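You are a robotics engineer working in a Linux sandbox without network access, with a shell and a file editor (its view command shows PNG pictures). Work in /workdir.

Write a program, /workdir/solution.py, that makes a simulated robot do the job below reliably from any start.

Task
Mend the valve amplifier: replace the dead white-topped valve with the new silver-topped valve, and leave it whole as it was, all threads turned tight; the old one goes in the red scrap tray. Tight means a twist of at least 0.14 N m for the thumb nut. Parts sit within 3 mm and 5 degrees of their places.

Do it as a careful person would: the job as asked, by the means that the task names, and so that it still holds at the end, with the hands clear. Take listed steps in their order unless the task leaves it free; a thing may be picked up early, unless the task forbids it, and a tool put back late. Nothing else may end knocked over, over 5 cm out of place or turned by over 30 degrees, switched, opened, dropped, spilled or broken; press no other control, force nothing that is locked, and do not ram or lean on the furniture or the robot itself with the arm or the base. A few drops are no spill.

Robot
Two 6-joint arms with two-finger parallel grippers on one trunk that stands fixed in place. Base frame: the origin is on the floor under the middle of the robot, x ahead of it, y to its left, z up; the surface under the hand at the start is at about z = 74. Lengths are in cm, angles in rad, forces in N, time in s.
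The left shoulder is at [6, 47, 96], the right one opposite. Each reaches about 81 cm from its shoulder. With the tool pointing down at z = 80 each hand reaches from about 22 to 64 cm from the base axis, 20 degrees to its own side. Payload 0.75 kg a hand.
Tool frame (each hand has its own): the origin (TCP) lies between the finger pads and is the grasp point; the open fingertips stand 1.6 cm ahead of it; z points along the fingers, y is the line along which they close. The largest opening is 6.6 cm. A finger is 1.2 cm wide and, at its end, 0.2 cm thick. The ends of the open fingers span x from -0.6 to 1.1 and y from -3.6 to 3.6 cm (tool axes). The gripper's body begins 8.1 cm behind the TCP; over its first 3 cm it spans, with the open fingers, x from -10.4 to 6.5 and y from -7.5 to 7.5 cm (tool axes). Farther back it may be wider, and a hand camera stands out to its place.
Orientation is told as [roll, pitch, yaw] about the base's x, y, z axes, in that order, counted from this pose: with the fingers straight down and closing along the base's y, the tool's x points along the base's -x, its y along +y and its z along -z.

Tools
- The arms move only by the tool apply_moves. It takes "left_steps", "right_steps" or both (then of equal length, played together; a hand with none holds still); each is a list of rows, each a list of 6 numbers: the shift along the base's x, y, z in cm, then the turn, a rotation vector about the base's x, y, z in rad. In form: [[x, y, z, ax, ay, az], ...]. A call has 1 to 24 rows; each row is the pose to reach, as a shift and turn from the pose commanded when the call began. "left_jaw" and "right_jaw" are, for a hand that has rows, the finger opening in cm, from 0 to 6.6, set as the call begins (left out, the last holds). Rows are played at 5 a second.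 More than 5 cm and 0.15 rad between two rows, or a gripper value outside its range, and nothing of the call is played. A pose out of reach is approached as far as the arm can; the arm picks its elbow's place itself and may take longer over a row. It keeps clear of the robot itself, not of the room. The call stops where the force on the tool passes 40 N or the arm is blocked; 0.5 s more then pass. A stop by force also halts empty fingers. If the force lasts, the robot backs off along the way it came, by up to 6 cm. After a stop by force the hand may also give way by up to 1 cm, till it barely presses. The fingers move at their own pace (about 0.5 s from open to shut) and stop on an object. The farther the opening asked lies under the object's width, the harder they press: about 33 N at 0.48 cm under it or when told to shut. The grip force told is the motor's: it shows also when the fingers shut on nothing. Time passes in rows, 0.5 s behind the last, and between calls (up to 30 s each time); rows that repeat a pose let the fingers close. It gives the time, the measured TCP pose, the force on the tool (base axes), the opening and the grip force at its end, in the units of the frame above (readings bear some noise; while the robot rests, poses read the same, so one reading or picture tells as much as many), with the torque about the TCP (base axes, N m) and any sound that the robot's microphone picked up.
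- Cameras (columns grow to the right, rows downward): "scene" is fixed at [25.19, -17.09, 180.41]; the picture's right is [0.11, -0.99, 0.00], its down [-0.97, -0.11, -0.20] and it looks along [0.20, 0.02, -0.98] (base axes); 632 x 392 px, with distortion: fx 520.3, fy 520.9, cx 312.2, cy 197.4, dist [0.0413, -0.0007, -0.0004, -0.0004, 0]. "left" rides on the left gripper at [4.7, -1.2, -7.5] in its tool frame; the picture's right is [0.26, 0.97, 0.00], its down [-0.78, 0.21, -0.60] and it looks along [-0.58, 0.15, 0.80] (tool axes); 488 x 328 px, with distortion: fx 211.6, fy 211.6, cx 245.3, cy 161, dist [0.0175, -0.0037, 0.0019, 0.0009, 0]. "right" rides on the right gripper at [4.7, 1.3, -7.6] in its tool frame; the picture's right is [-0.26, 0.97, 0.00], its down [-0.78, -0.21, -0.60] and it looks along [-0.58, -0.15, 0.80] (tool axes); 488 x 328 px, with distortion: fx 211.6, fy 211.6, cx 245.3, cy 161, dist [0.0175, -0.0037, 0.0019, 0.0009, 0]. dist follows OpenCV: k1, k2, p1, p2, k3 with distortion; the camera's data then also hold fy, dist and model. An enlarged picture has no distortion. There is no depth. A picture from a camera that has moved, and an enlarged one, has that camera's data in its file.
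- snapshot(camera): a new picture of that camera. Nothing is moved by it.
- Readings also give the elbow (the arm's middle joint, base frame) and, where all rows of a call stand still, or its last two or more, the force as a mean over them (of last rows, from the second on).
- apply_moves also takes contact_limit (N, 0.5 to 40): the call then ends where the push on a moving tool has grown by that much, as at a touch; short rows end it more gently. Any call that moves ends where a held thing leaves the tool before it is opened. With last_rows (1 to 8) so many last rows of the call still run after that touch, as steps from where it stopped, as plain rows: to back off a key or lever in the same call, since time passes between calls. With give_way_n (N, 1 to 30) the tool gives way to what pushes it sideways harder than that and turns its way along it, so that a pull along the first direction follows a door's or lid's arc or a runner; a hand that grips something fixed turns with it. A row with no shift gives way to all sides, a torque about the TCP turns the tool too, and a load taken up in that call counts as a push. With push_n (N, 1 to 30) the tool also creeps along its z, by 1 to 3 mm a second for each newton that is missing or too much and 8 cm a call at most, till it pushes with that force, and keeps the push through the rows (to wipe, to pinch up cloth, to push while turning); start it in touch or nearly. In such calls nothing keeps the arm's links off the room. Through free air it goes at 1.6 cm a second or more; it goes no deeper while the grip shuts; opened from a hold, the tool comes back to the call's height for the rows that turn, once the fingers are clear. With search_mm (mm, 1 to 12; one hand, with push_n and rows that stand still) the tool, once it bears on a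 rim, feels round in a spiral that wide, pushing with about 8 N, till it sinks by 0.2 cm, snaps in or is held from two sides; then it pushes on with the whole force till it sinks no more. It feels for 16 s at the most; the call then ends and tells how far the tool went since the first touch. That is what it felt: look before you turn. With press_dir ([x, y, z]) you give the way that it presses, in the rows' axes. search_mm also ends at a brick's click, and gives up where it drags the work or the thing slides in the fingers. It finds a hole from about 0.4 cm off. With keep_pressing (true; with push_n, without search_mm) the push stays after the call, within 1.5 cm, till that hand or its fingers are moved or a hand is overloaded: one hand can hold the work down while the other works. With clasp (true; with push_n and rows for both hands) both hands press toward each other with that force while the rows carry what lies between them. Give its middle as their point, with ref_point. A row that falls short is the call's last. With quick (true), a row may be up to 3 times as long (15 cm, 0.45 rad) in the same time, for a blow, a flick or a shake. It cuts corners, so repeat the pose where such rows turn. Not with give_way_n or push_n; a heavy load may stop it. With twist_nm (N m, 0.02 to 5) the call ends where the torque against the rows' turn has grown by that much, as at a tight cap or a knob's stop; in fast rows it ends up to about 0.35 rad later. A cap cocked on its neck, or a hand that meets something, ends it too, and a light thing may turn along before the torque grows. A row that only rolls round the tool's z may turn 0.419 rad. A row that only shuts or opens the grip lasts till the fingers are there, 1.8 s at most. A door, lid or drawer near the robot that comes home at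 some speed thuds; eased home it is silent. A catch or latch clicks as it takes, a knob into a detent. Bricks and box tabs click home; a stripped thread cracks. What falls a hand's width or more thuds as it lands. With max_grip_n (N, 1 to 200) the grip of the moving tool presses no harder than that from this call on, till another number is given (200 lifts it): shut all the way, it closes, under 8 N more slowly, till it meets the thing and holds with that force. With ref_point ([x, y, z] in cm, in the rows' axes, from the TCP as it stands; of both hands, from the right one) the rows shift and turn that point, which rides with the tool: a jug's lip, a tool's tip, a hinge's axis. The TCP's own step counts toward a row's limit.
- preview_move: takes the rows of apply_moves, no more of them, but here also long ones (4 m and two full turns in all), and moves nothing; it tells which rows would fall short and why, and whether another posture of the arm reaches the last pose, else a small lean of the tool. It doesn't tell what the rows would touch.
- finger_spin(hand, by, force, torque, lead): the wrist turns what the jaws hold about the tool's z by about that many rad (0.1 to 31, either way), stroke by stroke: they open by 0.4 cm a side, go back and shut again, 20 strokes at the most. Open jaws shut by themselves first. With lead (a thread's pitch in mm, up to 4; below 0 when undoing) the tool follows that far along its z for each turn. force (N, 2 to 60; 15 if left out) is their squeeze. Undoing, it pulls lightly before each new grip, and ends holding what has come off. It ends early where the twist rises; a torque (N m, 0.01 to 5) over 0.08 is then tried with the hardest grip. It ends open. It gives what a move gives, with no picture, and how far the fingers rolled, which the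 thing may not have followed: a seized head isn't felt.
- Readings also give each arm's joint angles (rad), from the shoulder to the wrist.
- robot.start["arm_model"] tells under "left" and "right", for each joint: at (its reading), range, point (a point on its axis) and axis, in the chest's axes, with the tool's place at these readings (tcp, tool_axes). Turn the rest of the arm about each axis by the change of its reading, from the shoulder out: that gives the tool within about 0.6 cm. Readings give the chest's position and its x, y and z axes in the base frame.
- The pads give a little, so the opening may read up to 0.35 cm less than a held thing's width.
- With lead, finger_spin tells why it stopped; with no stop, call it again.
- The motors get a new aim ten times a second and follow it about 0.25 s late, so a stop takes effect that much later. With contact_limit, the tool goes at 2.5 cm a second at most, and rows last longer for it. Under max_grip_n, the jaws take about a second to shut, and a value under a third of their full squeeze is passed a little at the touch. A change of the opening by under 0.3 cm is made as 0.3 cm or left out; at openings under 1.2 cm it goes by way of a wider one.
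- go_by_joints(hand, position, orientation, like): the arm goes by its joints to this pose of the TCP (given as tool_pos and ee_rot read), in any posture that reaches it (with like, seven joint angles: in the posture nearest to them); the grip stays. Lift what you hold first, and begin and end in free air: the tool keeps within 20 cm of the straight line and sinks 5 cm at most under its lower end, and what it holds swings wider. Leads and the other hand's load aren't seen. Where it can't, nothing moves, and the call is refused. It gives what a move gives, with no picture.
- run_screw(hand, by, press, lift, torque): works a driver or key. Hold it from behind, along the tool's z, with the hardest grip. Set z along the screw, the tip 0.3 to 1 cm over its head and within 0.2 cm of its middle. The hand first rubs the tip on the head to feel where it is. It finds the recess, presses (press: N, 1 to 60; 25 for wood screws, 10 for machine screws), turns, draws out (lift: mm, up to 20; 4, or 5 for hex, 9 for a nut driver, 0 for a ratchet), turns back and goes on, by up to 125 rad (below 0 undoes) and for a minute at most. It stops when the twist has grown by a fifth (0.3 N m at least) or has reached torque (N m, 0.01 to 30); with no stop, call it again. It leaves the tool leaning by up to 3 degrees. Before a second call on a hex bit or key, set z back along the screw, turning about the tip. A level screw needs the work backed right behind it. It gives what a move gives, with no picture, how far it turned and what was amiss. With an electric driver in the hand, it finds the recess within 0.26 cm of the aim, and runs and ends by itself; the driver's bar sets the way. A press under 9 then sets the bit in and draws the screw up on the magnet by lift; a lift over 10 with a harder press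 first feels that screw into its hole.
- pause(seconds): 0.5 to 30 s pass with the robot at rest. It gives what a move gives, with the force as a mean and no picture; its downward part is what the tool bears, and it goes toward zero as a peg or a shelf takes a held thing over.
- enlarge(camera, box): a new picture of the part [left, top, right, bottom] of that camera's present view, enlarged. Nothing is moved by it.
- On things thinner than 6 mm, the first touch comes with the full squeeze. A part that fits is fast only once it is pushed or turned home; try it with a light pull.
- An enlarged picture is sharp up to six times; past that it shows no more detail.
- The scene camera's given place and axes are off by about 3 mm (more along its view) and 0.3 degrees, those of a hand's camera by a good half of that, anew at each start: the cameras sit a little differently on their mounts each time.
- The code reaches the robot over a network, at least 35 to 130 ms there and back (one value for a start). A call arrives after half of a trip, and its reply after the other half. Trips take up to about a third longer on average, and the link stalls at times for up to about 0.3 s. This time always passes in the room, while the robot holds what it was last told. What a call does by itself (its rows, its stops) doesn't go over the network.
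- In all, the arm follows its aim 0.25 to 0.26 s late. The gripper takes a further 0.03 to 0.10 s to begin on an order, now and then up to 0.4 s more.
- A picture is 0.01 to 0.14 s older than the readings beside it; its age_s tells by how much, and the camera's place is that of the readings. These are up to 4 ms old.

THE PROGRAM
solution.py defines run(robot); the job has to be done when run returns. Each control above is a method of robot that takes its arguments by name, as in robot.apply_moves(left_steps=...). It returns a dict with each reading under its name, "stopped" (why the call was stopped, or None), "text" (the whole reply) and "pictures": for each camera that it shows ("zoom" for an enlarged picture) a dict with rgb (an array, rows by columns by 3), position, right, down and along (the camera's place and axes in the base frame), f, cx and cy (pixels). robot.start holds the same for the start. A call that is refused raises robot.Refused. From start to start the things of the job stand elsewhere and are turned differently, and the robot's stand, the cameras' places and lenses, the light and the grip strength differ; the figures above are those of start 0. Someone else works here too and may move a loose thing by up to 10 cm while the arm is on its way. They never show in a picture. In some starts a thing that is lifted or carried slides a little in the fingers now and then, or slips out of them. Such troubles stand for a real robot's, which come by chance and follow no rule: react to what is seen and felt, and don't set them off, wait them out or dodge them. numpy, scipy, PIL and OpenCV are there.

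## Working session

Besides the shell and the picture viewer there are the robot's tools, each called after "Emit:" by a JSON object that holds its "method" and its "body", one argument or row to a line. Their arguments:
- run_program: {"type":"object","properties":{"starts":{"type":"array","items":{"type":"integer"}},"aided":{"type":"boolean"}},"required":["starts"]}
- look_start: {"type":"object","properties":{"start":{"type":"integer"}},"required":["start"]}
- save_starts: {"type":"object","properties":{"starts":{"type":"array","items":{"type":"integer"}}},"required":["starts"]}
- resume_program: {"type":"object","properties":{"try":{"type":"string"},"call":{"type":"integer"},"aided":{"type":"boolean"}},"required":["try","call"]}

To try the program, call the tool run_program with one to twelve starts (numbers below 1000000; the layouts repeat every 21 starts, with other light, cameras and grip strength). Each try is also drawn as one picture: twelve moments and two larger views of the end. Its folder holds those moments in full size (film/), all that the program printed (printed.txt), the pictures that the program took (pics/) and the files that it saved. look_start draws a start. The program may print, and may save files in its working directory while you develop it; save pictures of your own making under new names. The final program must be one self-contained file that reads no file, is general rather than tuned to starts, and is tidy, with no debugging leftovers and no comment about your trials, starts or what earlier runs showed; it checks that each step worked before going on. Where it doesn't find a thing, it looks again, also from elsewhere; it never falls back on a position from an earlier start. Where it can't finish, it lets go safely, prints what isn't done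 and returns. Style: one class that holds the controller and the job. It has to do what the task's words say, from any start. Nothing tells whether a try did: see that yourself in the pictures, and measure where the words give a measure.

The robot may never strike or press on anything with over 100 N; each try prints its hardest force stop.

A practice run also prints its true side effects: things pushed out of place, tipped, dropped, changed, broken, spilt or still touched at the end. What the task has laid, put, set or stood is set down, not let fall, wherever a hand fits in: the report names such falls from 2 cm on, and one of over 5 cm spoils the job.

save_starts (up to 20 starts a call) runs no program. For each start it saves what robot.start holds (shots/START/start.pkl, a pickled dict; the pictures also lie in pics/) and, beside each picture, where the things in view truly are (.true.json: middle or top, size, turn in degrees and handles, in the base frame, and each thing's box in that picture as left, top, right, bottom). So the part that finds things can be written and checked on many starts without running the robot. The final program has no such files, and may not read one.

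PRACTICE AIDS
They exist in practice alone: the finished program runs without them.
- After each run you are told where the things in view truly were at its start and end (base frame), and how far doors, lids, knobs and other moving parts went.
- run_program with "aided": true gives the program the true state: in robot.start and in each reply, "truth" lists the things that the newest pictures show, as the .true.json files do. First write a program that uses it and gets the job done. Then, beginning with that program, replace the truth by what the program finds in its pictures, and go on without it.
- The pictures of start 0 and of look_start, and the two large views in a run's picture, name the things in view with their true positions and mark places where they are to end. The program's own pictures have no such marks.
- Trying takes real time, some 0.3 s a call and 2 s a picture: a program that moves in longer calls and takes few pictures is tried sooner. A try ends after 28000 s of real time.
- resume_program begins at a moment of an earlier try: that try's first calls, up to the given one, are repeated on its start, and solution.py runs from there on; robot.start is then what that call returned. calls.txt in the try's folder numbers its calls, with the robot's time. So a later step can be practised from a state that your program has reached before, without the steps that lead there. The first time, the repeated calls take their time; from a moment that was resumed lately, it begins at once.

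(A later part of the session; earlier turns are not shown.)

```bash
cd /workdir; wc -l src/*; cat src/a_geometry.py src/b_shapes.py src/c_models.py
```

```text
   93 src/a_geometry.py
  127 src/b_shapes.py
  177 src/c_models.py
  207 src/d_vision.py
  248 src/e_control.py
  142 src/f_sensing.py
  166 src/g_handling.py
  144 src/h_job.py
 1304 total
"""Mend the valve amplifier.

The amplifier is taken apart from the top (thumb nuts, cage, caps, retainer), the dead valve is laid in
the scrap tray, the new valve is stood up in the wooden block and plugged in, and all is put back.

The arms are soft and read their pose some degrees wrong, so edge models of the parts are fitted to the
hand cameras' pictures: the amplifier tells where a hand truly is, and a held part how it sits in the
fingers. Lengths are in cm, angles in rad, forces in N; poses are 4 x 4 matrices.
"""
from itertools import product
from types import SimpleNamespace as Record

import cv2
import numpy as np
from scipy.spatial import ConvexHull
from scipy.spatial.transform import Rotation

# ---------------------------------------------------------------------------------------------- geometry

EX, EY, EZ = np.eye(3)
DOWN = np.diag([-1., 1., -1.])
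norm = np.linalg.norm


def unit(v):
    return v / np.maximum(norm(v, axis=-1, keepdims=True), 1e-9)


def rot(v):
    return cv2.Rodrigues(np.array(v, float))[0]


def rvec(R):
    return Rotation.from_matrix(R).as_rotvec()


def wrapped(angle, period=2 * np.pi):
    return (angle + period / 2) % period - period / 2


def pose(p=(0, 0, 0), R=np.eye(3)):
    T = np.eye(4)
    T[:3, :3], T[:3, 3] = R, p
    return T


def turned(yaw):
    return pose(R=rot(yaw * EZ))


def inv(T):
    return pose(-T[:3, :3].T @ T[:3, 3], T[:3, :3].T)


def moved(T, points):
    return np.asarray(points, float) @ T[:3, :3].T + T[:3, 3]


def gap(goal, T):
    """Shift and rotation vector, in the outer axes, that take T to goal."""
    return np.r_[goal[:3, 3] - T[:3, 3], rvec(goal[:3, :3] @ T[:3, :3].T)]


def shifted(T, step):
    return pose(T[:3, 3] + step[:3], T[:3, :3] if len(step) == 3 else rot(step[3:]) @ T[:3, :3])


def nudged(T, step, about):
    """T after a shift and a turn about a point, all in T's own axes."""
    R = rot(step[3:])
    return T @ pose(about + step[:3] - R @ about, R)


def offset(T, origin, about):
    """The step by which nudged takes origin to T."""
    D = inv(origin) @ T
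    return np.r_[moved(D, about) - about, rvec(D[:3, :3])]


def tilt(T):
    return np.arccos(np.clip(T[2, 2], -1, 1))


def headings(count):
    return np.arange(count) * 2 * np.pi / count


def square(radius, step):
    """Level offsets that fill a square."""
    ticks = np.arange(-round(radius / step), round(radius / step) + 1) * step
    return np.array(list(product(ticks, ticks, [0])))


# ------------------------------------------------------------------------------------------------ shapes
# A piece is a pair of edge samples and the planes of a convex solid (or None). An edge sample is a row:
# point, tangent, the normals of the two faces that meet there, rounding radius, whether it shows as a
# crease, spacing, and the number of its solid. A sample without normals is the side of a round rod.

NO_EDGES = np.zeros((0, 16))


def samples(points, tangent, first, second, rounding, crease, spacing):
    E = np.full((len(points), 16), -1.)
    E[:, :3], E[:, 3:6], E[:, 6:9], E[:, 9:12] = points, tangent, first, second
    E[:, 12:15] = rounding, crease, spacing
    return E


def line(a, b, first, second, rounding=0, crease=True, step=.25):
    a, b = np.array(a, float), np.array(b, float)
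    count = max(2, round(norm(b - a) / step))
    points = a + np.outer((np.arange(count) + .5) / count, b - a)
    return samples(points, unit(b - a), first, second, rounding, crease, norm(b - a) / count)


def circle(count, axis=EZ, span=(0, 2 * np.pi)):
    angle = span[0] + (np.arange(count) + .5) * (span[1] - span[0]) / count
    across = np.roll(np.abs(axis), 1)
    return np.outer(np.cos(angle), across) + np.outer(np.sin(angle), np.roll(across, 1))


def ring(centre, radius, count, face=EZ, rounding=0, crease=True, flat=False, span=(0, 2 * np.pi)):
    out = circle(count, face, span)
    return samples(np.array(centre) + out * (radius - rounding) - face * rounding, np.cross(face, out), face,
                   face if flat else out, rounding, crease, radius * (span[1] - span[0]) / count)


def marks(*edges):
    return [(np.vstack(edges), None)]


def hull(points):
    return [(NO_EDGES, np.unique(ConvexHull(points).equations.round(6), axis=0))]


def solid(low, high):
    return [(NO_EDGES, np.c_[np.vstack([np.eye(3), -np.eye(3)]), np.r_[np.negative(high), low]])]


def box(low, high, rounding=0, corner=0, crease=False, bottom=False, upright=True, step=.25):
    (x0, y0, z0), (x1, y1, z1), r, c = low, high, rounding, max(corner, rounding)
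    E = []
    for z, face in [(z1 - r, EZ)] + [(z0 + r, -EZ)] * bottom:
        E += [line([x, y0 + c, z], [x, y1 - c, z], face, side, r, crease, step)
              for x, side in ((x0 + r, -EX), (x1 - r, EX))]
        E += [line([x0 + c, y, z], [x1 - c, y, z], face, side, r, crease, step)
              for y, side in ((y0 + r, -EY), (y1 - r, EY))]
    if upright:
        E += [line([x, y, z0 + r + .1], [x, y, z1 - r - .1], first, second, c, False, step)
              for x, first in ((x0 + c, -EX), (x1 - c, EX)) for y, second in ((y0 + c, -EY), (y1 - c, EY))]
    return [(np.vstack(E), solid(low, high)[0][1])]


def rod(foot, radius, length, axis=EZ, rounding=0, crease=True, top=0, bottom=0, step=.25):
    """A round rod; top and bottom are the numbers of samples round its ends."""
    foot, E = np.array(foot, float), [NO_EDGES]
    if top:
        E.append(ring(foot + axis * length, radius, top, axis, rounding, crease))
    if bottom:
        E.append(ring(foot, radius, bottom, -axis, 0, False))
    if step:
        E += [line(foot + axis * .05, foot + axis * (length - rounding - .05), 0, 0, side * radius, False, step)
              for side in (1, -1)]
    normals = np.vstack([circle(12, axis), axis, -axis])
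    return [(np.vstack(E), np.c_[normals, -normals @ foot - np.r_[np.full(12, radius), length, 0]])]


def ball(centre, radius, count):
    height, angle = np.linspace(-.95, .95, count)[:, None], np.arange(count) * 2.39996
    tangents = np.c_[np.sqrt(1 - height ** 2) * np.c_[np.cos(angle), np.sin(angle)], height]
    return marks(samples(np.tile(centre, (count, 1)), tangents, 0, 0, radius, False, 8 * radius / count))


def placed(pieces, T):
    out = []
    for E, planes in pieces:
        E = E.copy()
        E[:, :12] = (E[:, :12].reshape(-1, 3) @ T[:3, :3].T).reshape(-1, 12)
        E[:, :3] += T[:3, 3]
        out.append((E, None if planes is None else planes @ inv(T)))
    return out


def shape(pieces):
    edges, solids = [NO_EDGES], []
    for E, planes in pieces:
        edges.append(E.copy())
        edges[-1][:, 15] = -1 if planes is None else len(solids)
        solids += [] if planes is None else [planes]
    return Record(pieces=pieces, edges=np.vstack(edges), planes=np.vstack(solids + [np.zeros((0, 4))]),
                  starts=np.cumsum([0] + [len(planes) for planes in solids[:-1]]))


def distance(body, points):
    """How far each point at least is from the solids of a shape; below 0 inside."""
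    return np.maximum.reduceat(points @ body.planes[:, :3].T + body.planes[:, 3], body.starts, axis=1).min(1)


def hidden(body, points, eye, grow, owner=None):
    """Which points the solids of a shape hide from an eye."""
    if not len(body.planes):
        return np.zeros(len(points), bool)
    height = points @ body.planes[:, :3].T + body.planes[:, 3] - grow
    slope = (eye - points) @ body.planes[:, :3].T
    cut = -height / np.where(np.abs(slope) < 1e-9, 1e-9, slope)
    enter = np.maximum.reduceat(np.where(slope <= -1e-9, cut, 0), body.starts, axis=1)
    leave = np.minimum.reduceat(np.where(slope > -1e-9, cut, 1), body.starts, axis=1)
    hit = np.maximum(enter, 0) < np.minimum(leave, 1)
    if owner is not None:
        hit &= owner[:, None] != np.arange(hit.shape[1])
    return hit.any(1)


def skin(low, high, step=2):
    """Points on the faces of a box."""
    ticks = [np.linspace(a, b, int(np.ceil((b - a) / step)) + 1) for a, b in zip(low, high)]
    points = np.array(list(product(*ticks)))
    return points[(np.isclose(points, low) | np.isclose(points, high)).any(1)]


# ------------------------------------------------------------------------------------------------ models
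# The bench frame lies on the table under the middle of the cage, with y along the cage and the knobs
# toward -x. A part's own frame lies in the middle of the face that it is seated on.

NUT_Y, CAP_Y, VALVE_Y = 7.8, 5.6, 2.4
DECK_Z, SOCKET_Z, RETAINER_Z, CAP_Z, NUT_Z, BLOCK_Z = 3.8, 4.2, 11.02, 11.32, 13.5, 2.26
PINS = circle(8, span=(-np.pi / 8, 15 * np.pi / 8)) * .87


def chassis():
    pieces = (box([-4.02, -13, 0], [9.52, 13, DECK_Z], .32)
              + marks(line([-4.03, -12.5, 3.685], [-4.03, 12.5, 3.685], -EX, -EX))
              + box([5.24, 3.4, DECK_Z], [7.76, 11, 9.49]) + solid([4.2, 4.3, DECK_Z], [9.1, 10.2, 9])
              + box([5.24, -11.19, DECK_Z], [7.76, -5.22, 8.3]) + solid([4.2, -10.8, DECK_Z], [9.1, -5.9, 7.8])
              + rod([6.81, -.79, DECK_Z], 1.26, 4.76, rounding=.05, top=24))
    for y in (1.8, 6.2):
        pieces += rod([-4.02, y, 2.54], .84, 1.13, -EX, .08, False, top=20)
    for side in (1, -1):
        pieces += marks(line([-4.03, side * 12.82, .7], [-4.03, side * 12.82, 3.1], -EX, -EX))
        for y, radius, shoulder, pin, tip in ((CAP_Y, .45, RETAINER_Z, .23, 12.5), (NUT_Y, .4, 13.3, .25, 14.65)):
            pieces += rod([0, side * y, DECK_Z], radius, shoulder - DECK_Z, top=14, step=.5)
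            pieces += rod([0, side * y, shoulder], pin, tip - shoulder - .15, step=.2)
            pieces += marks(ring([0, side * y, tip], .14, 10, flat=True))
        socket = np.array([0, side * VALVE_Y, SOCKET_Z])
        pieces += rod(socket - .4 * EZ, 1.67, .4, rounding=.05, top=32, step=0)
        pieces += marks(ring(socket, .4, 16, flat=True), *[ring(socket + pin, .15, 6, flat=True) for pin in PINS])
    return pieces


def retainer():
    (edges, planes), = box([-1.8, -6.6, 0], [1.8, 6.6, .3], corner=1, bottom=True, upright=False, step=.2)
    corners = [ring([x, y, z], 1, 6, face, crease=False, span=(k * np.pi / 2, (k + 1) * np.pi / 2))
               for k, (x, y) in enumerate([(.8, 5.6), (-.8, 5.6), (-.8, -5.6), (.8, -5.6)])
               for z, face in ((.3, EZ), (0, -EZ))]
    holes = [ring([0, side * y, .3], radius, count, flat=True)
             for y, radius, count in ((VALVE_Y, 1.03, 24), (CAP_Y, .3, 12)) for side in (1, -1)]
    return [(np.vstack([edges] + corners + holes), planes)]


def valve():
    return (rod([0, 0, 0], 1.48, 2, rounding=.03, top=32, bottom=32, step=.2) + rod([0, 0, 2], 1.41, 3.7, step=.3)
            + ball([0, 0, 5.77], 1.41, 48) + rod([0, 0, 5.7], .8, 1.1, step=0)
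            + rod([0, 0, 0], .39, 1.4, -EZ, .15, False, top=12))


def tray():
    (edges, _), = box([-4.5, -6.5, 0], [4.5, 6.5, 2.8], corner=.8, crease=True, upright=False)
    walls = solid([4.2, -6.4, 0], [4.4, 6.4, 2.7]) + solid([-4.4, 6.2, 0], [4.4, 6.4, 2.7])
    return marks(edges) + walls + placed(walls, turned(np.pi))


def kind(name, pieces, **traits):
    """A sort of thing. Its traits:
    rest: its pose on the table, with its coloured middle over the origin; level, size: that middle's height
    and radius; colour: its chroma, or None if it is just dark; folds: its symmetry about z, 0 if round;
    width, opening, hold: how wide it is in the fingers, how far they open for it and how high they take it;
    entry: how high over its seat it first meets what guides it; mouth: its point that meets the guide.
    """
    body = shape(pieces)
    points = np.c_[body.edges[::3, :3], np.abs(body.edges[::3, 12])]
    middle = (points[:, :3].min(0) + points[:, :3].max(0)) / 2
    return Record(**{'name': name, 'shape': body, 'points': points, 'middle': middle, 'rest': pose(), 'folds': 0,
                     'span': (norm(points[:, :3] - middle, axis=1) + points[:, 3]).max(), 'mouth': np.zeros(3),
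                     'guided': traits.get('entry'), 'askew': .02, **traits})


CHASSIS = chassis()
NUT = kind('thumb nut', rod([0, 0, .44], 1.07, 1.02, rounding=.05, top=32, bottom=32, step=.15)
           + marks(ring([0, 0, 1.46], .25, 16, flat=True)),
           colour=(.22, -1), level=1.3, size=1, width=2.1, opening=3.3, hold=1.65, entry=1.15, askew=.15)
CAP = kind('cap', rod([0, 0, 0], .75, 1.53, crease=False, top=24, bottom=24, step=.12)
           + marks(ring([0, 0, 1.68], .6, 20, flat=True)),
           colour=(-.5, .55), level=1.2, size=.75, width=1.45, opening=2.8, hold=1.5, entry=1.18)
CAGE = kind('cage', box([-2.8, -9, 0], [2.8, 9, 9.7], corner=.37, bottom=True)
            + marks(*[ring([0, y, 9.7], .31, 12, flat=True) for y in (NUT_Y, -NUT_Y)]),
            colour=None, level=8, size=3, folds=2, width=5.55, opening=6.6, hold=7.4, entry=1.35, guided=10.85,
            mouth=9.5 * EZ)
RETAINER = kind('retainer', retainer(),
                colour=(.8, -.15), level=.3, size=2, folds=2, width=3.5, opening=4.8, hold=1, entry=1.48)
VALVE = kind('valve', valve(), rest=pose([-1, 0, 1.49], rot(np.pi / 2 * EY)), colour=(.25, -.04), level=1.7, size=1.3,
             folds=1, width=2.8, opening=4.3, hold=4.5, entry=1.4, mouth=-1.4 * EZ)
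BLOCK = kind('wooden block', box([-2.38, -2.38, .63], [2.38, 2.38, BLOCK_Z], corner=.22, crease=True)
             + box([-2.39, -3.79, 0], [2.39, 3.79, .63], .05, bottom=True, upright=False)
             + marks(ring([0, 0, BLOCK_Z], 1.1, 32, flat=True)), colour=(.38, -.5), level=2, size=2.4, folds=2)
TRAY = kind('scrap tray', tray(), colour=(1.1, 0), level=2, size=4, folds=2)
AMPLIFIER = kind('amplifier', CHASSIS + placed(CAGE.shape.pieces, pose(DECK_Z * EZ)),
                 colour=None, level=12, size=3, folds=1)

# -------------------------------------------------------------------------------------------------- arms
# Poses of an arm are counted from its shoulder; side is 1 for the right arm and -1 for the left one.

SHOULDER, UPPER_ARM, FOREARM, WRIST = np.array([6., -47, 0]), np.array([5.955, 0, 30]), 30., 19.98
LOWEST = np.array([-2.9, -1.7, .6, -2.95, .3, -2.95])
HIGHEST = np.array([2.9, 1.15, 2.9, 2.95, 2.12, 2.95])
PAD = .6 * EZ
HAND_BOXES = (([-3, -7.5, -11.3], [3, 7.5, -8.1]), ([-3, -3, -23], [3, 3, -12]),
              ([-11.3, -2.4, -15.5], [-5.5, 2.4, -10]), ([4.3, -2.6, -9.6], [6.5, 2.6, -7.4]))
HAND_BODY = np.vstack([skin(*corners) for corners in HAND_BOXES])


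def forward(q, side):
    """The tool's pose, and a point and the direction of each joint's axis."""
    T, points, axes = pose(), [], []
    links = (0 * EZ, 0 * EZ, UPPER_ARM, FOREARM * EZ, 0 * EZ, 0 * EZ)
    for link, axis, angle in zip(links, (side * EZ, EY, EY, side * EZ, EY, side * EZ), q):
        T = T @ pose(link, rot(axis * angle))
        points.append(T[:3, 3])
        axes.append(T[:3, :3] @ axis)
    return T @ pose(WRIST * EZ), np.array(points), np.array(axes)


def jacobian(q, side, point):
    """How a point of the tool shifts and turns with each joint."""
    T, points, axes = forward(q, side)
    return np.c_[np.cross(axes, moved(T, point) - points), axes].T


def inverse(T, side, straightest):
    """Joint angles for a pose. Where the elbow would be too straight, the tool leans about its pads."""
    pad, R, hand, upper = moved(T, PAD), T[:3, :3], WRIST + PAD[2], norm(UPPER_ARM)
    kink = np.arctan2(UPPER_ARM[0], UPPER_ARM[2])
    reach = upper ** 2 + FOREARM ** 2 + 2 * upper * FOREARM * np.cos(straightest - kink)
    allowed = np.arccos(np.clip((pad @ pad + hand ** 2 - reach) / (2 * hand * norm(pad)), -1, 1))
    R = rot(unit(np.cross(R[:, 2], pad)) * max(0, np.arccos(R[:, 2] @ unit(pad)) - allowed)) @ R
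    wrist = pad - hand * R[:, 2]
    heading = np.arctan2(wrist[1], wrist[0])
    elbow = kink + np.arccos(np.clip((wrist @ wrist - upper ** 2 - FOREARM ** 2) / (2 * upper * FOREARM), -1, 1))
    arm = UPPER_ARM + FOREARM * rot(elbow * EY)[:, 2]
    pitch = np.arctan2(norm(wrist[:2]), wrist[2]) - np.arctan2(arm[0], arm[2])
    M = (rot(heading * EZ) @ rot((pitch + elbow) * EY)).T @ R
    return np.array([side * heading, pitch, elbow, side * np.arctan2(M[1, 2], M[0, 2]),
                     np.arccos(np.clip(M[2, 2], -1, 1)), side * np.arctan2(M[2, 1], -M[2, 0])])


def within_range(q, slack=0.):
    return bool(np.all((np.array(q) > LOWEST - slack) & (np.array(q) < HIGHEST + slack)))


def burden(q, side):
    """How hard the hand's weight turns each joint, about 1 at most."""
    return -jacobian(q, side, -8 * EZ)[2] / [1, 50, 30, 12, 12, np.inf]


def lag(q, side, way):
    """How far past q a joint has to be aimed, for weight and friction, if it arrives going a given way."""
    load = burden(q, side)
    friction = np.array([.0025, .004, .003, .0025, .004, .003]) + np.abs(load) * [0, .0125, .003, .001, .001, 0]
    return way * friction - load * [0, .02, .009, .002, .002, 0]


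def finger_edges(width):
    ends = (([-.05, -.007, 1.672], [.7, -.007, 1.66]), ([-.207, .007, 1.527], [-1.462, .355, -2]),
            ([.829, .329, 1.55], [1.316, 1.308, -.8]))
    return shape(marks(*[line(*(np.array(pair) + width / 2 * EY) * [1, side, 1], EX - EZ, EX - EZ, step=.1)
                         for pair in ends for side in (1, -1)]))


def finger_solids(width):
    tip = [*product((-.24, .93), (-.08, .35), [1.76]), *product((-2.8, 2.4), (.42, 3.4), [-5.5])]
    root = [(x, y, z) for x, z in ((2.1, -3.3), (2.95, -4.3), (3.2, -6.8), (-2.8, -6.8), (-2.8, -5.5))
            for y in (.17, 3.4)]
    return [hull((np.array(corners) + width / 2 * EY) * [1, side, 1])[0] for corners in (tip, root) for side in (1, -1)]


def hand_points(width):
    """Points on the hand, each with the room that it needs."""
    tip = np.array(list(product((-.16, .35, .85), (0, .27), [1.68], [0])))
    root = np.array(list(product((-2.7, 0, 2.9), (.4, 3.3), [-5.5], [.7])))
    finger = np.linspace(tip, root, 10).reshape(-1, 4) + [0, width / 2, 0, 0]
    return np.vstack([finger, finger * [1, -1, 1, 1], np.c_[HAND_BODY, np.full(len(HAND_BODY), 1.2)]])


def grip_pose(height, yaw, lean=0.):
    """The tool with its pads on the z axis, leaning about the line that they close along."""
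    return pose(height * EZ, rot(yaw * EZ) @ DOWN @ rot(lean * EY)) @ pose(-PAD)
```

```bash
cd /workdir; cat src/e_control.py
```

```text
# ------------------------------------------------------------------------------------------------- robot
# A Kalman filter holds, for each arm, its joints' zero errors, their bending under weight, its shoulder's
# place and what is left over in the present posture, and last the amplifier's place and heading.

TABLE, NEAR_X, FAR_X = 74 * EZ, 24, 63
ARM_DOUBT = np.array([.012, .025, .03, .03, .04, .03, 0, .015, .015, .02, .03, 0, .4, .4, .3])
POSTURE_DOUBT = np.array([.003, .004, .005, .008, .008, .01])
COMPLIANCE = np.array([0, 3e-5, 3e-5, 0, 0, 0])
ROLL, STROKE, HOVER = np.eye(6)[5], 2.88, .6


class Trouble(Exception):
    """A step did not go as it should."""


class Mender:
    def __init__(self, robot):
        self.robot, self.now = robot, robot.start
        self.state = np.zeros(46)
        self.cov = np.diag(np.r_[ARM_DOUBT, POSTURE_DOUBT, ARM_DOUBT, POSTURE_DOUBT, np.zeros(4)] ** 2)
        self.right, self.left = self.new_hand('right', 1), self.new_hand('left', -1)
        self.hands = self.right, self.left
        self.things = {}
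        self.add('cage', CAGE, pose(DECK_Z * EZ))
        self.add('retainer', RETAINER, pose(RETAINER_Z * EZ))
        for name, side in ('right', -1), ('left', 1):
            self.add(name + ' nut', NUT, pose([0, side * NUT_Y, NUT_Z]))
            self.add(name + ' cap', CAP, pose([0, side * CAP_Y, CAP_Z]))
            self.add(name + ' valve', VALVE, pose([0, side * VALVE_Y, SOCKET_Z]))
        for name, sort in ('block', BLOCK), ('tray', TRAY), ('new valve', VALVE):
            self.add(name, sort)

    def add(self, name, sort, seat=None):
        """A thing has a pose T, which is None while it is held or missing; then last tells where it was."""
        self.things[name] = Record(name=name, sort=sort, seat=seat, T=seat, fitted=seat is not None, last=None)

    def new_hand(self, name, side):
        picture = self.now['pictures'][name]
        read = pose(self.now[name + '_tool_pos'],
                    Rotation.from_euler('xyz', self.now[name + '_ee_rot']).as_matrix() @ DOWN)
        return Record(name=name, side=side, slot=0 if side > 0 else 21,
                      shoulder=SHOULDER * [1, side, 1] + self.now['chest position'],
                      mount=inv(read) @ camera_pose(picture), f=picture['f'], cast=colour_cast(picture['rgb']),
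                      c=np.array([picture['cx'], picture['cy']]), size=np.array(picture['rgb'].shape[1::-1]),
                      command=None, way=np.zeros(6), adrift=True, held=None, taken=None, grip=None)

    # ------------------------------------------------------------------------------- where the hands are

    def joints(self, hand):
        return np.delete(self.now[hand.name + '_joint angles'], 2)

    def width(self, hand):
        return self.now[hand.name + '_grip_width']

    def bench(self, state=None):
        """The bench frame in the robot's base frame."""
        state = self.state if state is None else state
        return pose(TABLE + state[42:45]) @ turned(state[45])

    def errors(self, hand, q, state):
        """An arm's shoulder in the bench frame, and how far its joints truly are from their readings q."""
        own = state[hand.slot:hand.slot + 21]
        return (inv(self.bench(state)) @ pose(hand.shoulder + own[12:15]),
                own[:6] + own[6:12] * burden(q, hand.side) + own[15:])

    def where(self, hand, q=None, state=None):
        """The tool's true pose in the bench frame."""
        q = self.joints(hand) if q is None else q
        shoulder, bend = self.errors(hand, q, self.state if state is None else state)
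        return shoulder @ forward(q + bend, hand.side)[0]

    def solve(self, hand, goal):
        """The joint readings with which the tool is truly at goal."""
        q = self.joints(hand)
        for _ in range(3):
            shoulder, bend = self.errors(hand, q, self.state)
            q = inverse(inv(shoulder) @ goal, hand.side, LOWEST[2] + .02 + bend[2]) - bend
        return q

    def forget_posture(self, hand, turn):
        """Let the errors that belong to one posture fade, after the joints have turned so far."""
        keep, fresh, span = np.ones(46), np.zeros(46), slice(hand.slot + 15, hand.slot + 21)
        keep[span], fresh[span] = np.exp(-turn / .5), POSTURE_DOUBT ** 2
        self.state = self.state * keep
        self.cov = self.cov * np.outer(keep, keep) + np.diag(fresh * (1 - keep ** 2))

    # -------------------------------------------------------------------------------------------- moving

    def act(self, control, **arguments):
        before = [self.joints(hand) for hand in self.hands]
        self.now = getattr(self.robot, control)(**arguments)
        for hand, q in zip(self.hands, before):
            self.forget_posture(hand, norm(self.joints(hand) - q))

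    def anchor(self, hand):
        """Command the pose that a hand is in, so that later rows count from a known command."""
        q = self.joints(hand)
        command = q + lag(q, hand.side, 0)
        T = forward(command, hand.side)[0]
        self.act('go_by_joints', hand=hand.name, position=list(T[:3, 3] + hand.shoulder),
                 orientation=list(Rotation.from_matrix(T[:3, :3] @ DOWN).as_euler('xyz')),
                 like=list(np.insert(command, 2, 0)))
        hand.command, hand.way, hand.adrift = command, np.zeros(6), False

    def play(self, hand, commands, jaw=None, **options):
        """Send joint commands as rows, split where they are too long."""
        rows, last = [], hand.command
        for command in commands:
            step = gap(forward(command, hand.side)[0], forward(last, hand.side)[0])
            rolls_only = np.allclose(command[:5], last[:5])
            parts = abs(command[5] - last[5]) / .4 if rolls_only else max(norm(step[:3]) / 4.5, norm(step[3:]) / .135)
            rows += list(np.linspace(last, command, int(parts) + 2)[1:])
            last = command
        if jaw is not None:
            options[hand.name + '_jaw'] = jaw
        for first in range(0, len(rows), 24):
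            batch, origin = rows[first:first + 24], forward(hand.command, hand.side)[0]
            options[hand.name + '_steps'] = [list(gap(forward(row, hand.side)[0], origin)) for row in batch]
            self.act('apply_moves', **options)
            hand.command = batch[-1]
            if self.now['stopped'] or 'out of reach' in self.now['text']:
                hand.command, hand.way, hand.adrift = self.joints(hand), np.zeros(6), True
                if self.now['stopped'] or np.abs(hand.command - batch[-1]).max() > .1:
                    raise Trouble(f'the {hand.name} arm was stopped ({self.now["stopped"] or "out of reach"})')

    def follow(self, hand, path, **options):
        """Take the joints along a path of readings, allowing for weight and friction."""
        commands, last = [], self.joints(hand)
        for q in path:
            moving = np.abs(q - last) > .0012
            hand.way, last = np.where(moving, np.sign(q - last), hand.way), np.where(moving, q, last)
            commands.append(q + lag(q, hand.side, hand.way))
        self.play(hand, commands, **options)

    def inch(self, hand, change, rows=2):
        """Turn some joints a little, while friction keeps the others exactly where they are."""
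        q, moving = self.joints(hand), np.abs(change) > .0008
        way = np.where(moving, np.sign(change), hand.way)
        command = hand.command + lag(q, hand.side, way) - lag(q, hand.side, hand.way)
        hand.way = way
        self.play(hand, np.linspace(command, command + change * moving, rows + 1)[1:])

    def straight(self, hand, start, goal, pace):
        step = gap(goal, start)
        count = int(max(norm(step[:3]) / pace, norm(step[3:]) / min(.11, .06 * pace))) + 1
        return [self.solve(hand, shifted(start, step * (k + 1) / count)) for k in range(count)]

    def glide(self, hand, goal, pace=1., **options):
        """Move in a straight line, by pace cm a row."""
        path = self.straight(hand, self.where(hand), goal, pace)
        if not (within_range(path, .07) and np.abs(np.diff([self.joints(hand)] + path, axis=0)).max() < 1):
            raise Trouble(f'the {hand.name} arm cannot go straight there')
        self.follow(hand, path, **options)

    def rise(self, hand, height, pace=1.5):
        self.glide(hand, shifted(self.where(hand), height * EZ), pace)

    def set_jaw(self, hand, opening, **options):
        self.play(hand, [hand.command] * 2, jaw=opening, **options)

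    def roll(self, hand, angle, **options):
        """Turn the last joint to an angle."""
        self.play(hand, [hand.command + ROLL * (angle - hand.command[5])], **options)

    # ------------------------------------------------------------------------------------------ planning

    def scene(self, without=None):
        """The shape of all that is known to stand on the bench."""
        return shape(CHASSIS + [piece for thing in self.things.values() if thing.T is not None and thing is not without
                                for piece in placed(thing.sort.shape.pieces, thing.T)])

    def other_hand(self, hand):
        other = self.left if hand is self.right else self.right
        body = [solid(*corners)[0] for corners in HAND_BOXES]
        return placed(finger_solids(self.width(other)) + body, self.where(other))

    def clearance(self, points, T, scene):
        """The room to spare round some points of a hand at T."""
        spots, room = moved(T, points[:, :3]), points[:, 3]
        return min((distance(scene, spots) - room).min(), (spots[:, 2] - room).min() + .3)

    def travel(self, hand, goal, jaw=None):
        """Go to a pose by the joints, over whatever stands in between."""
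        if hand.adrift:
            self.anchor(hand)
        here, points = self.where(hand), hand_points(max(self.width(hand), jaw or 0))
        scene = shape(self.scene().pieces + self.other_hand(hand))
        if hand.held:
            load = hand.held.sort.points
            points = np.vstack([points, np.c_[moved(hand.grip, load[:, :3]), load[:, 3]]])
        for level in range(0, 36, 2):
            up, over = (shifted(T, max(0, level - T[2, 3]) * EZ) for T in (here, goal))
            lift = self.straight(hand, here, up, 2.5) if level > here[2, 3] else []
            drop = self.straight(hand, over, goal, 2) if level > goal[2, 3] else []
            first, last = (lift or [self.joints(hand)])[-1], self.solve(hand, over)
            count = int(max(norm(over[:3, 3] - up[:3, 3]) / 3, np.abs(last - first).max() / .12)) + 2
            swing = list(np.linspace(first, last, count))
            if within_range(lift + swing + drop, .07) and all(
                    self.clearance(points, self.where(hand, q), scene) > 1.4 for q in swing):
                return self.follow(hand, lift + swing[not lift:] + swing[-1:] * bool(drop) + drop, jaw=jaw)
        raise Trouble(f'the {hand.name} arm has no free way')

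    def effort(self, hand, T, opening, scene, lift=0., askew=.02):
        """How awkward it is to work at T and to go straight up from there; infinite if it cannot be done."""
        path = [self.solve(hand, shifted(T, height * EZ)) for height in (0, lift, lift + 4)]
        if not within_range(path) or np.abs(path[2] - path[0]).max() > 1:
            return np.inf
        poses, points = [self.where(hand, q) for q in path], hand_points(opening)
        leaning = max(norm(gap(P, T)[3:]) for P in poses[:2])
        room = -1 if leaning > askew else min(self.clearance(points, P, scene) for P in poses)
        beyond = max(0, moved(self.bench() @ T, HAND_BODY)[:, 0].max() - FAR_X)
        return np.inf if room < 0 else 20 * leaning + max(0, .8 - room) + .3 * beyond + .1 * abs(path[0][5])

    def plan(self, thing, grips, goals, hands):
        """The easiest hand, grip and goal for a thing, of grips and goals given with their own costs."""
        sort, scene, best = thing.sort, self.scene(without=thing), Record(cost=np.inf)

        def effort(hand, T, grip):
            return self.effort(hand, T @ grip, sort.opening, scene, sort.guided * (T[2, 3] > 2), sort.askew)

        takes = [(0, hand, inv(hand.grip)) for hand in self.hands if hand.held is thing] or [
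            (cost + effort(hand, thing.T, grip) + 3 * (hand is self.left), hand, grip)
            for hand in hands for cost, grip in grips]
        for so_far, hand, grip in sorted(takes, key=lambda take: take[0]):
            for cost, goal in goals:
                if so_far + cost < best.cost - .1:
                    cost += so_far + effort(hand, goal, grip)
                    if cost < best.cost:
                        best = Record(cost=cost, hand=hand, grip=grip, goal=goal)
        return best

    def parking(self, thing, spot):
        """Free places on the table for a thing, each with a cost for lying off a spot or its mirror image."""
        sort, scene, places = thing.sort, self.scene(without=thing), []
        for step, side in product(sorted(square(8, 4), key=norm), (1, -1)):
            T = pose(([*spot, 0] + step) * [1, side, 1])
            points = moved(T, sort.points[:, :3])
            if distance(scene, points).min() > 3 and moved(self.bench(), points)[:, 0].min() > NEAR_X:
                places += [(.3 * norm(step) + (side < 0), T @ turned(yaw)) for yaw in headings(1 if sort.folds else 8)]
        return places

    def in_front(self, x, y, z, yaw=0., lean=0.):
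        """A pose of the tool given in the robot's base frame, leaning the way that its camera looks."""
        return inv(self.bench()) @ pose([x, y, z]) @ grip_pose(0, yaw, -lean)

    def stand_by(self, hand):
        self.travel(hand, self.in_front(27, -40 * hand.side, 104, .3 * hand.side), jaw=6.6)
```

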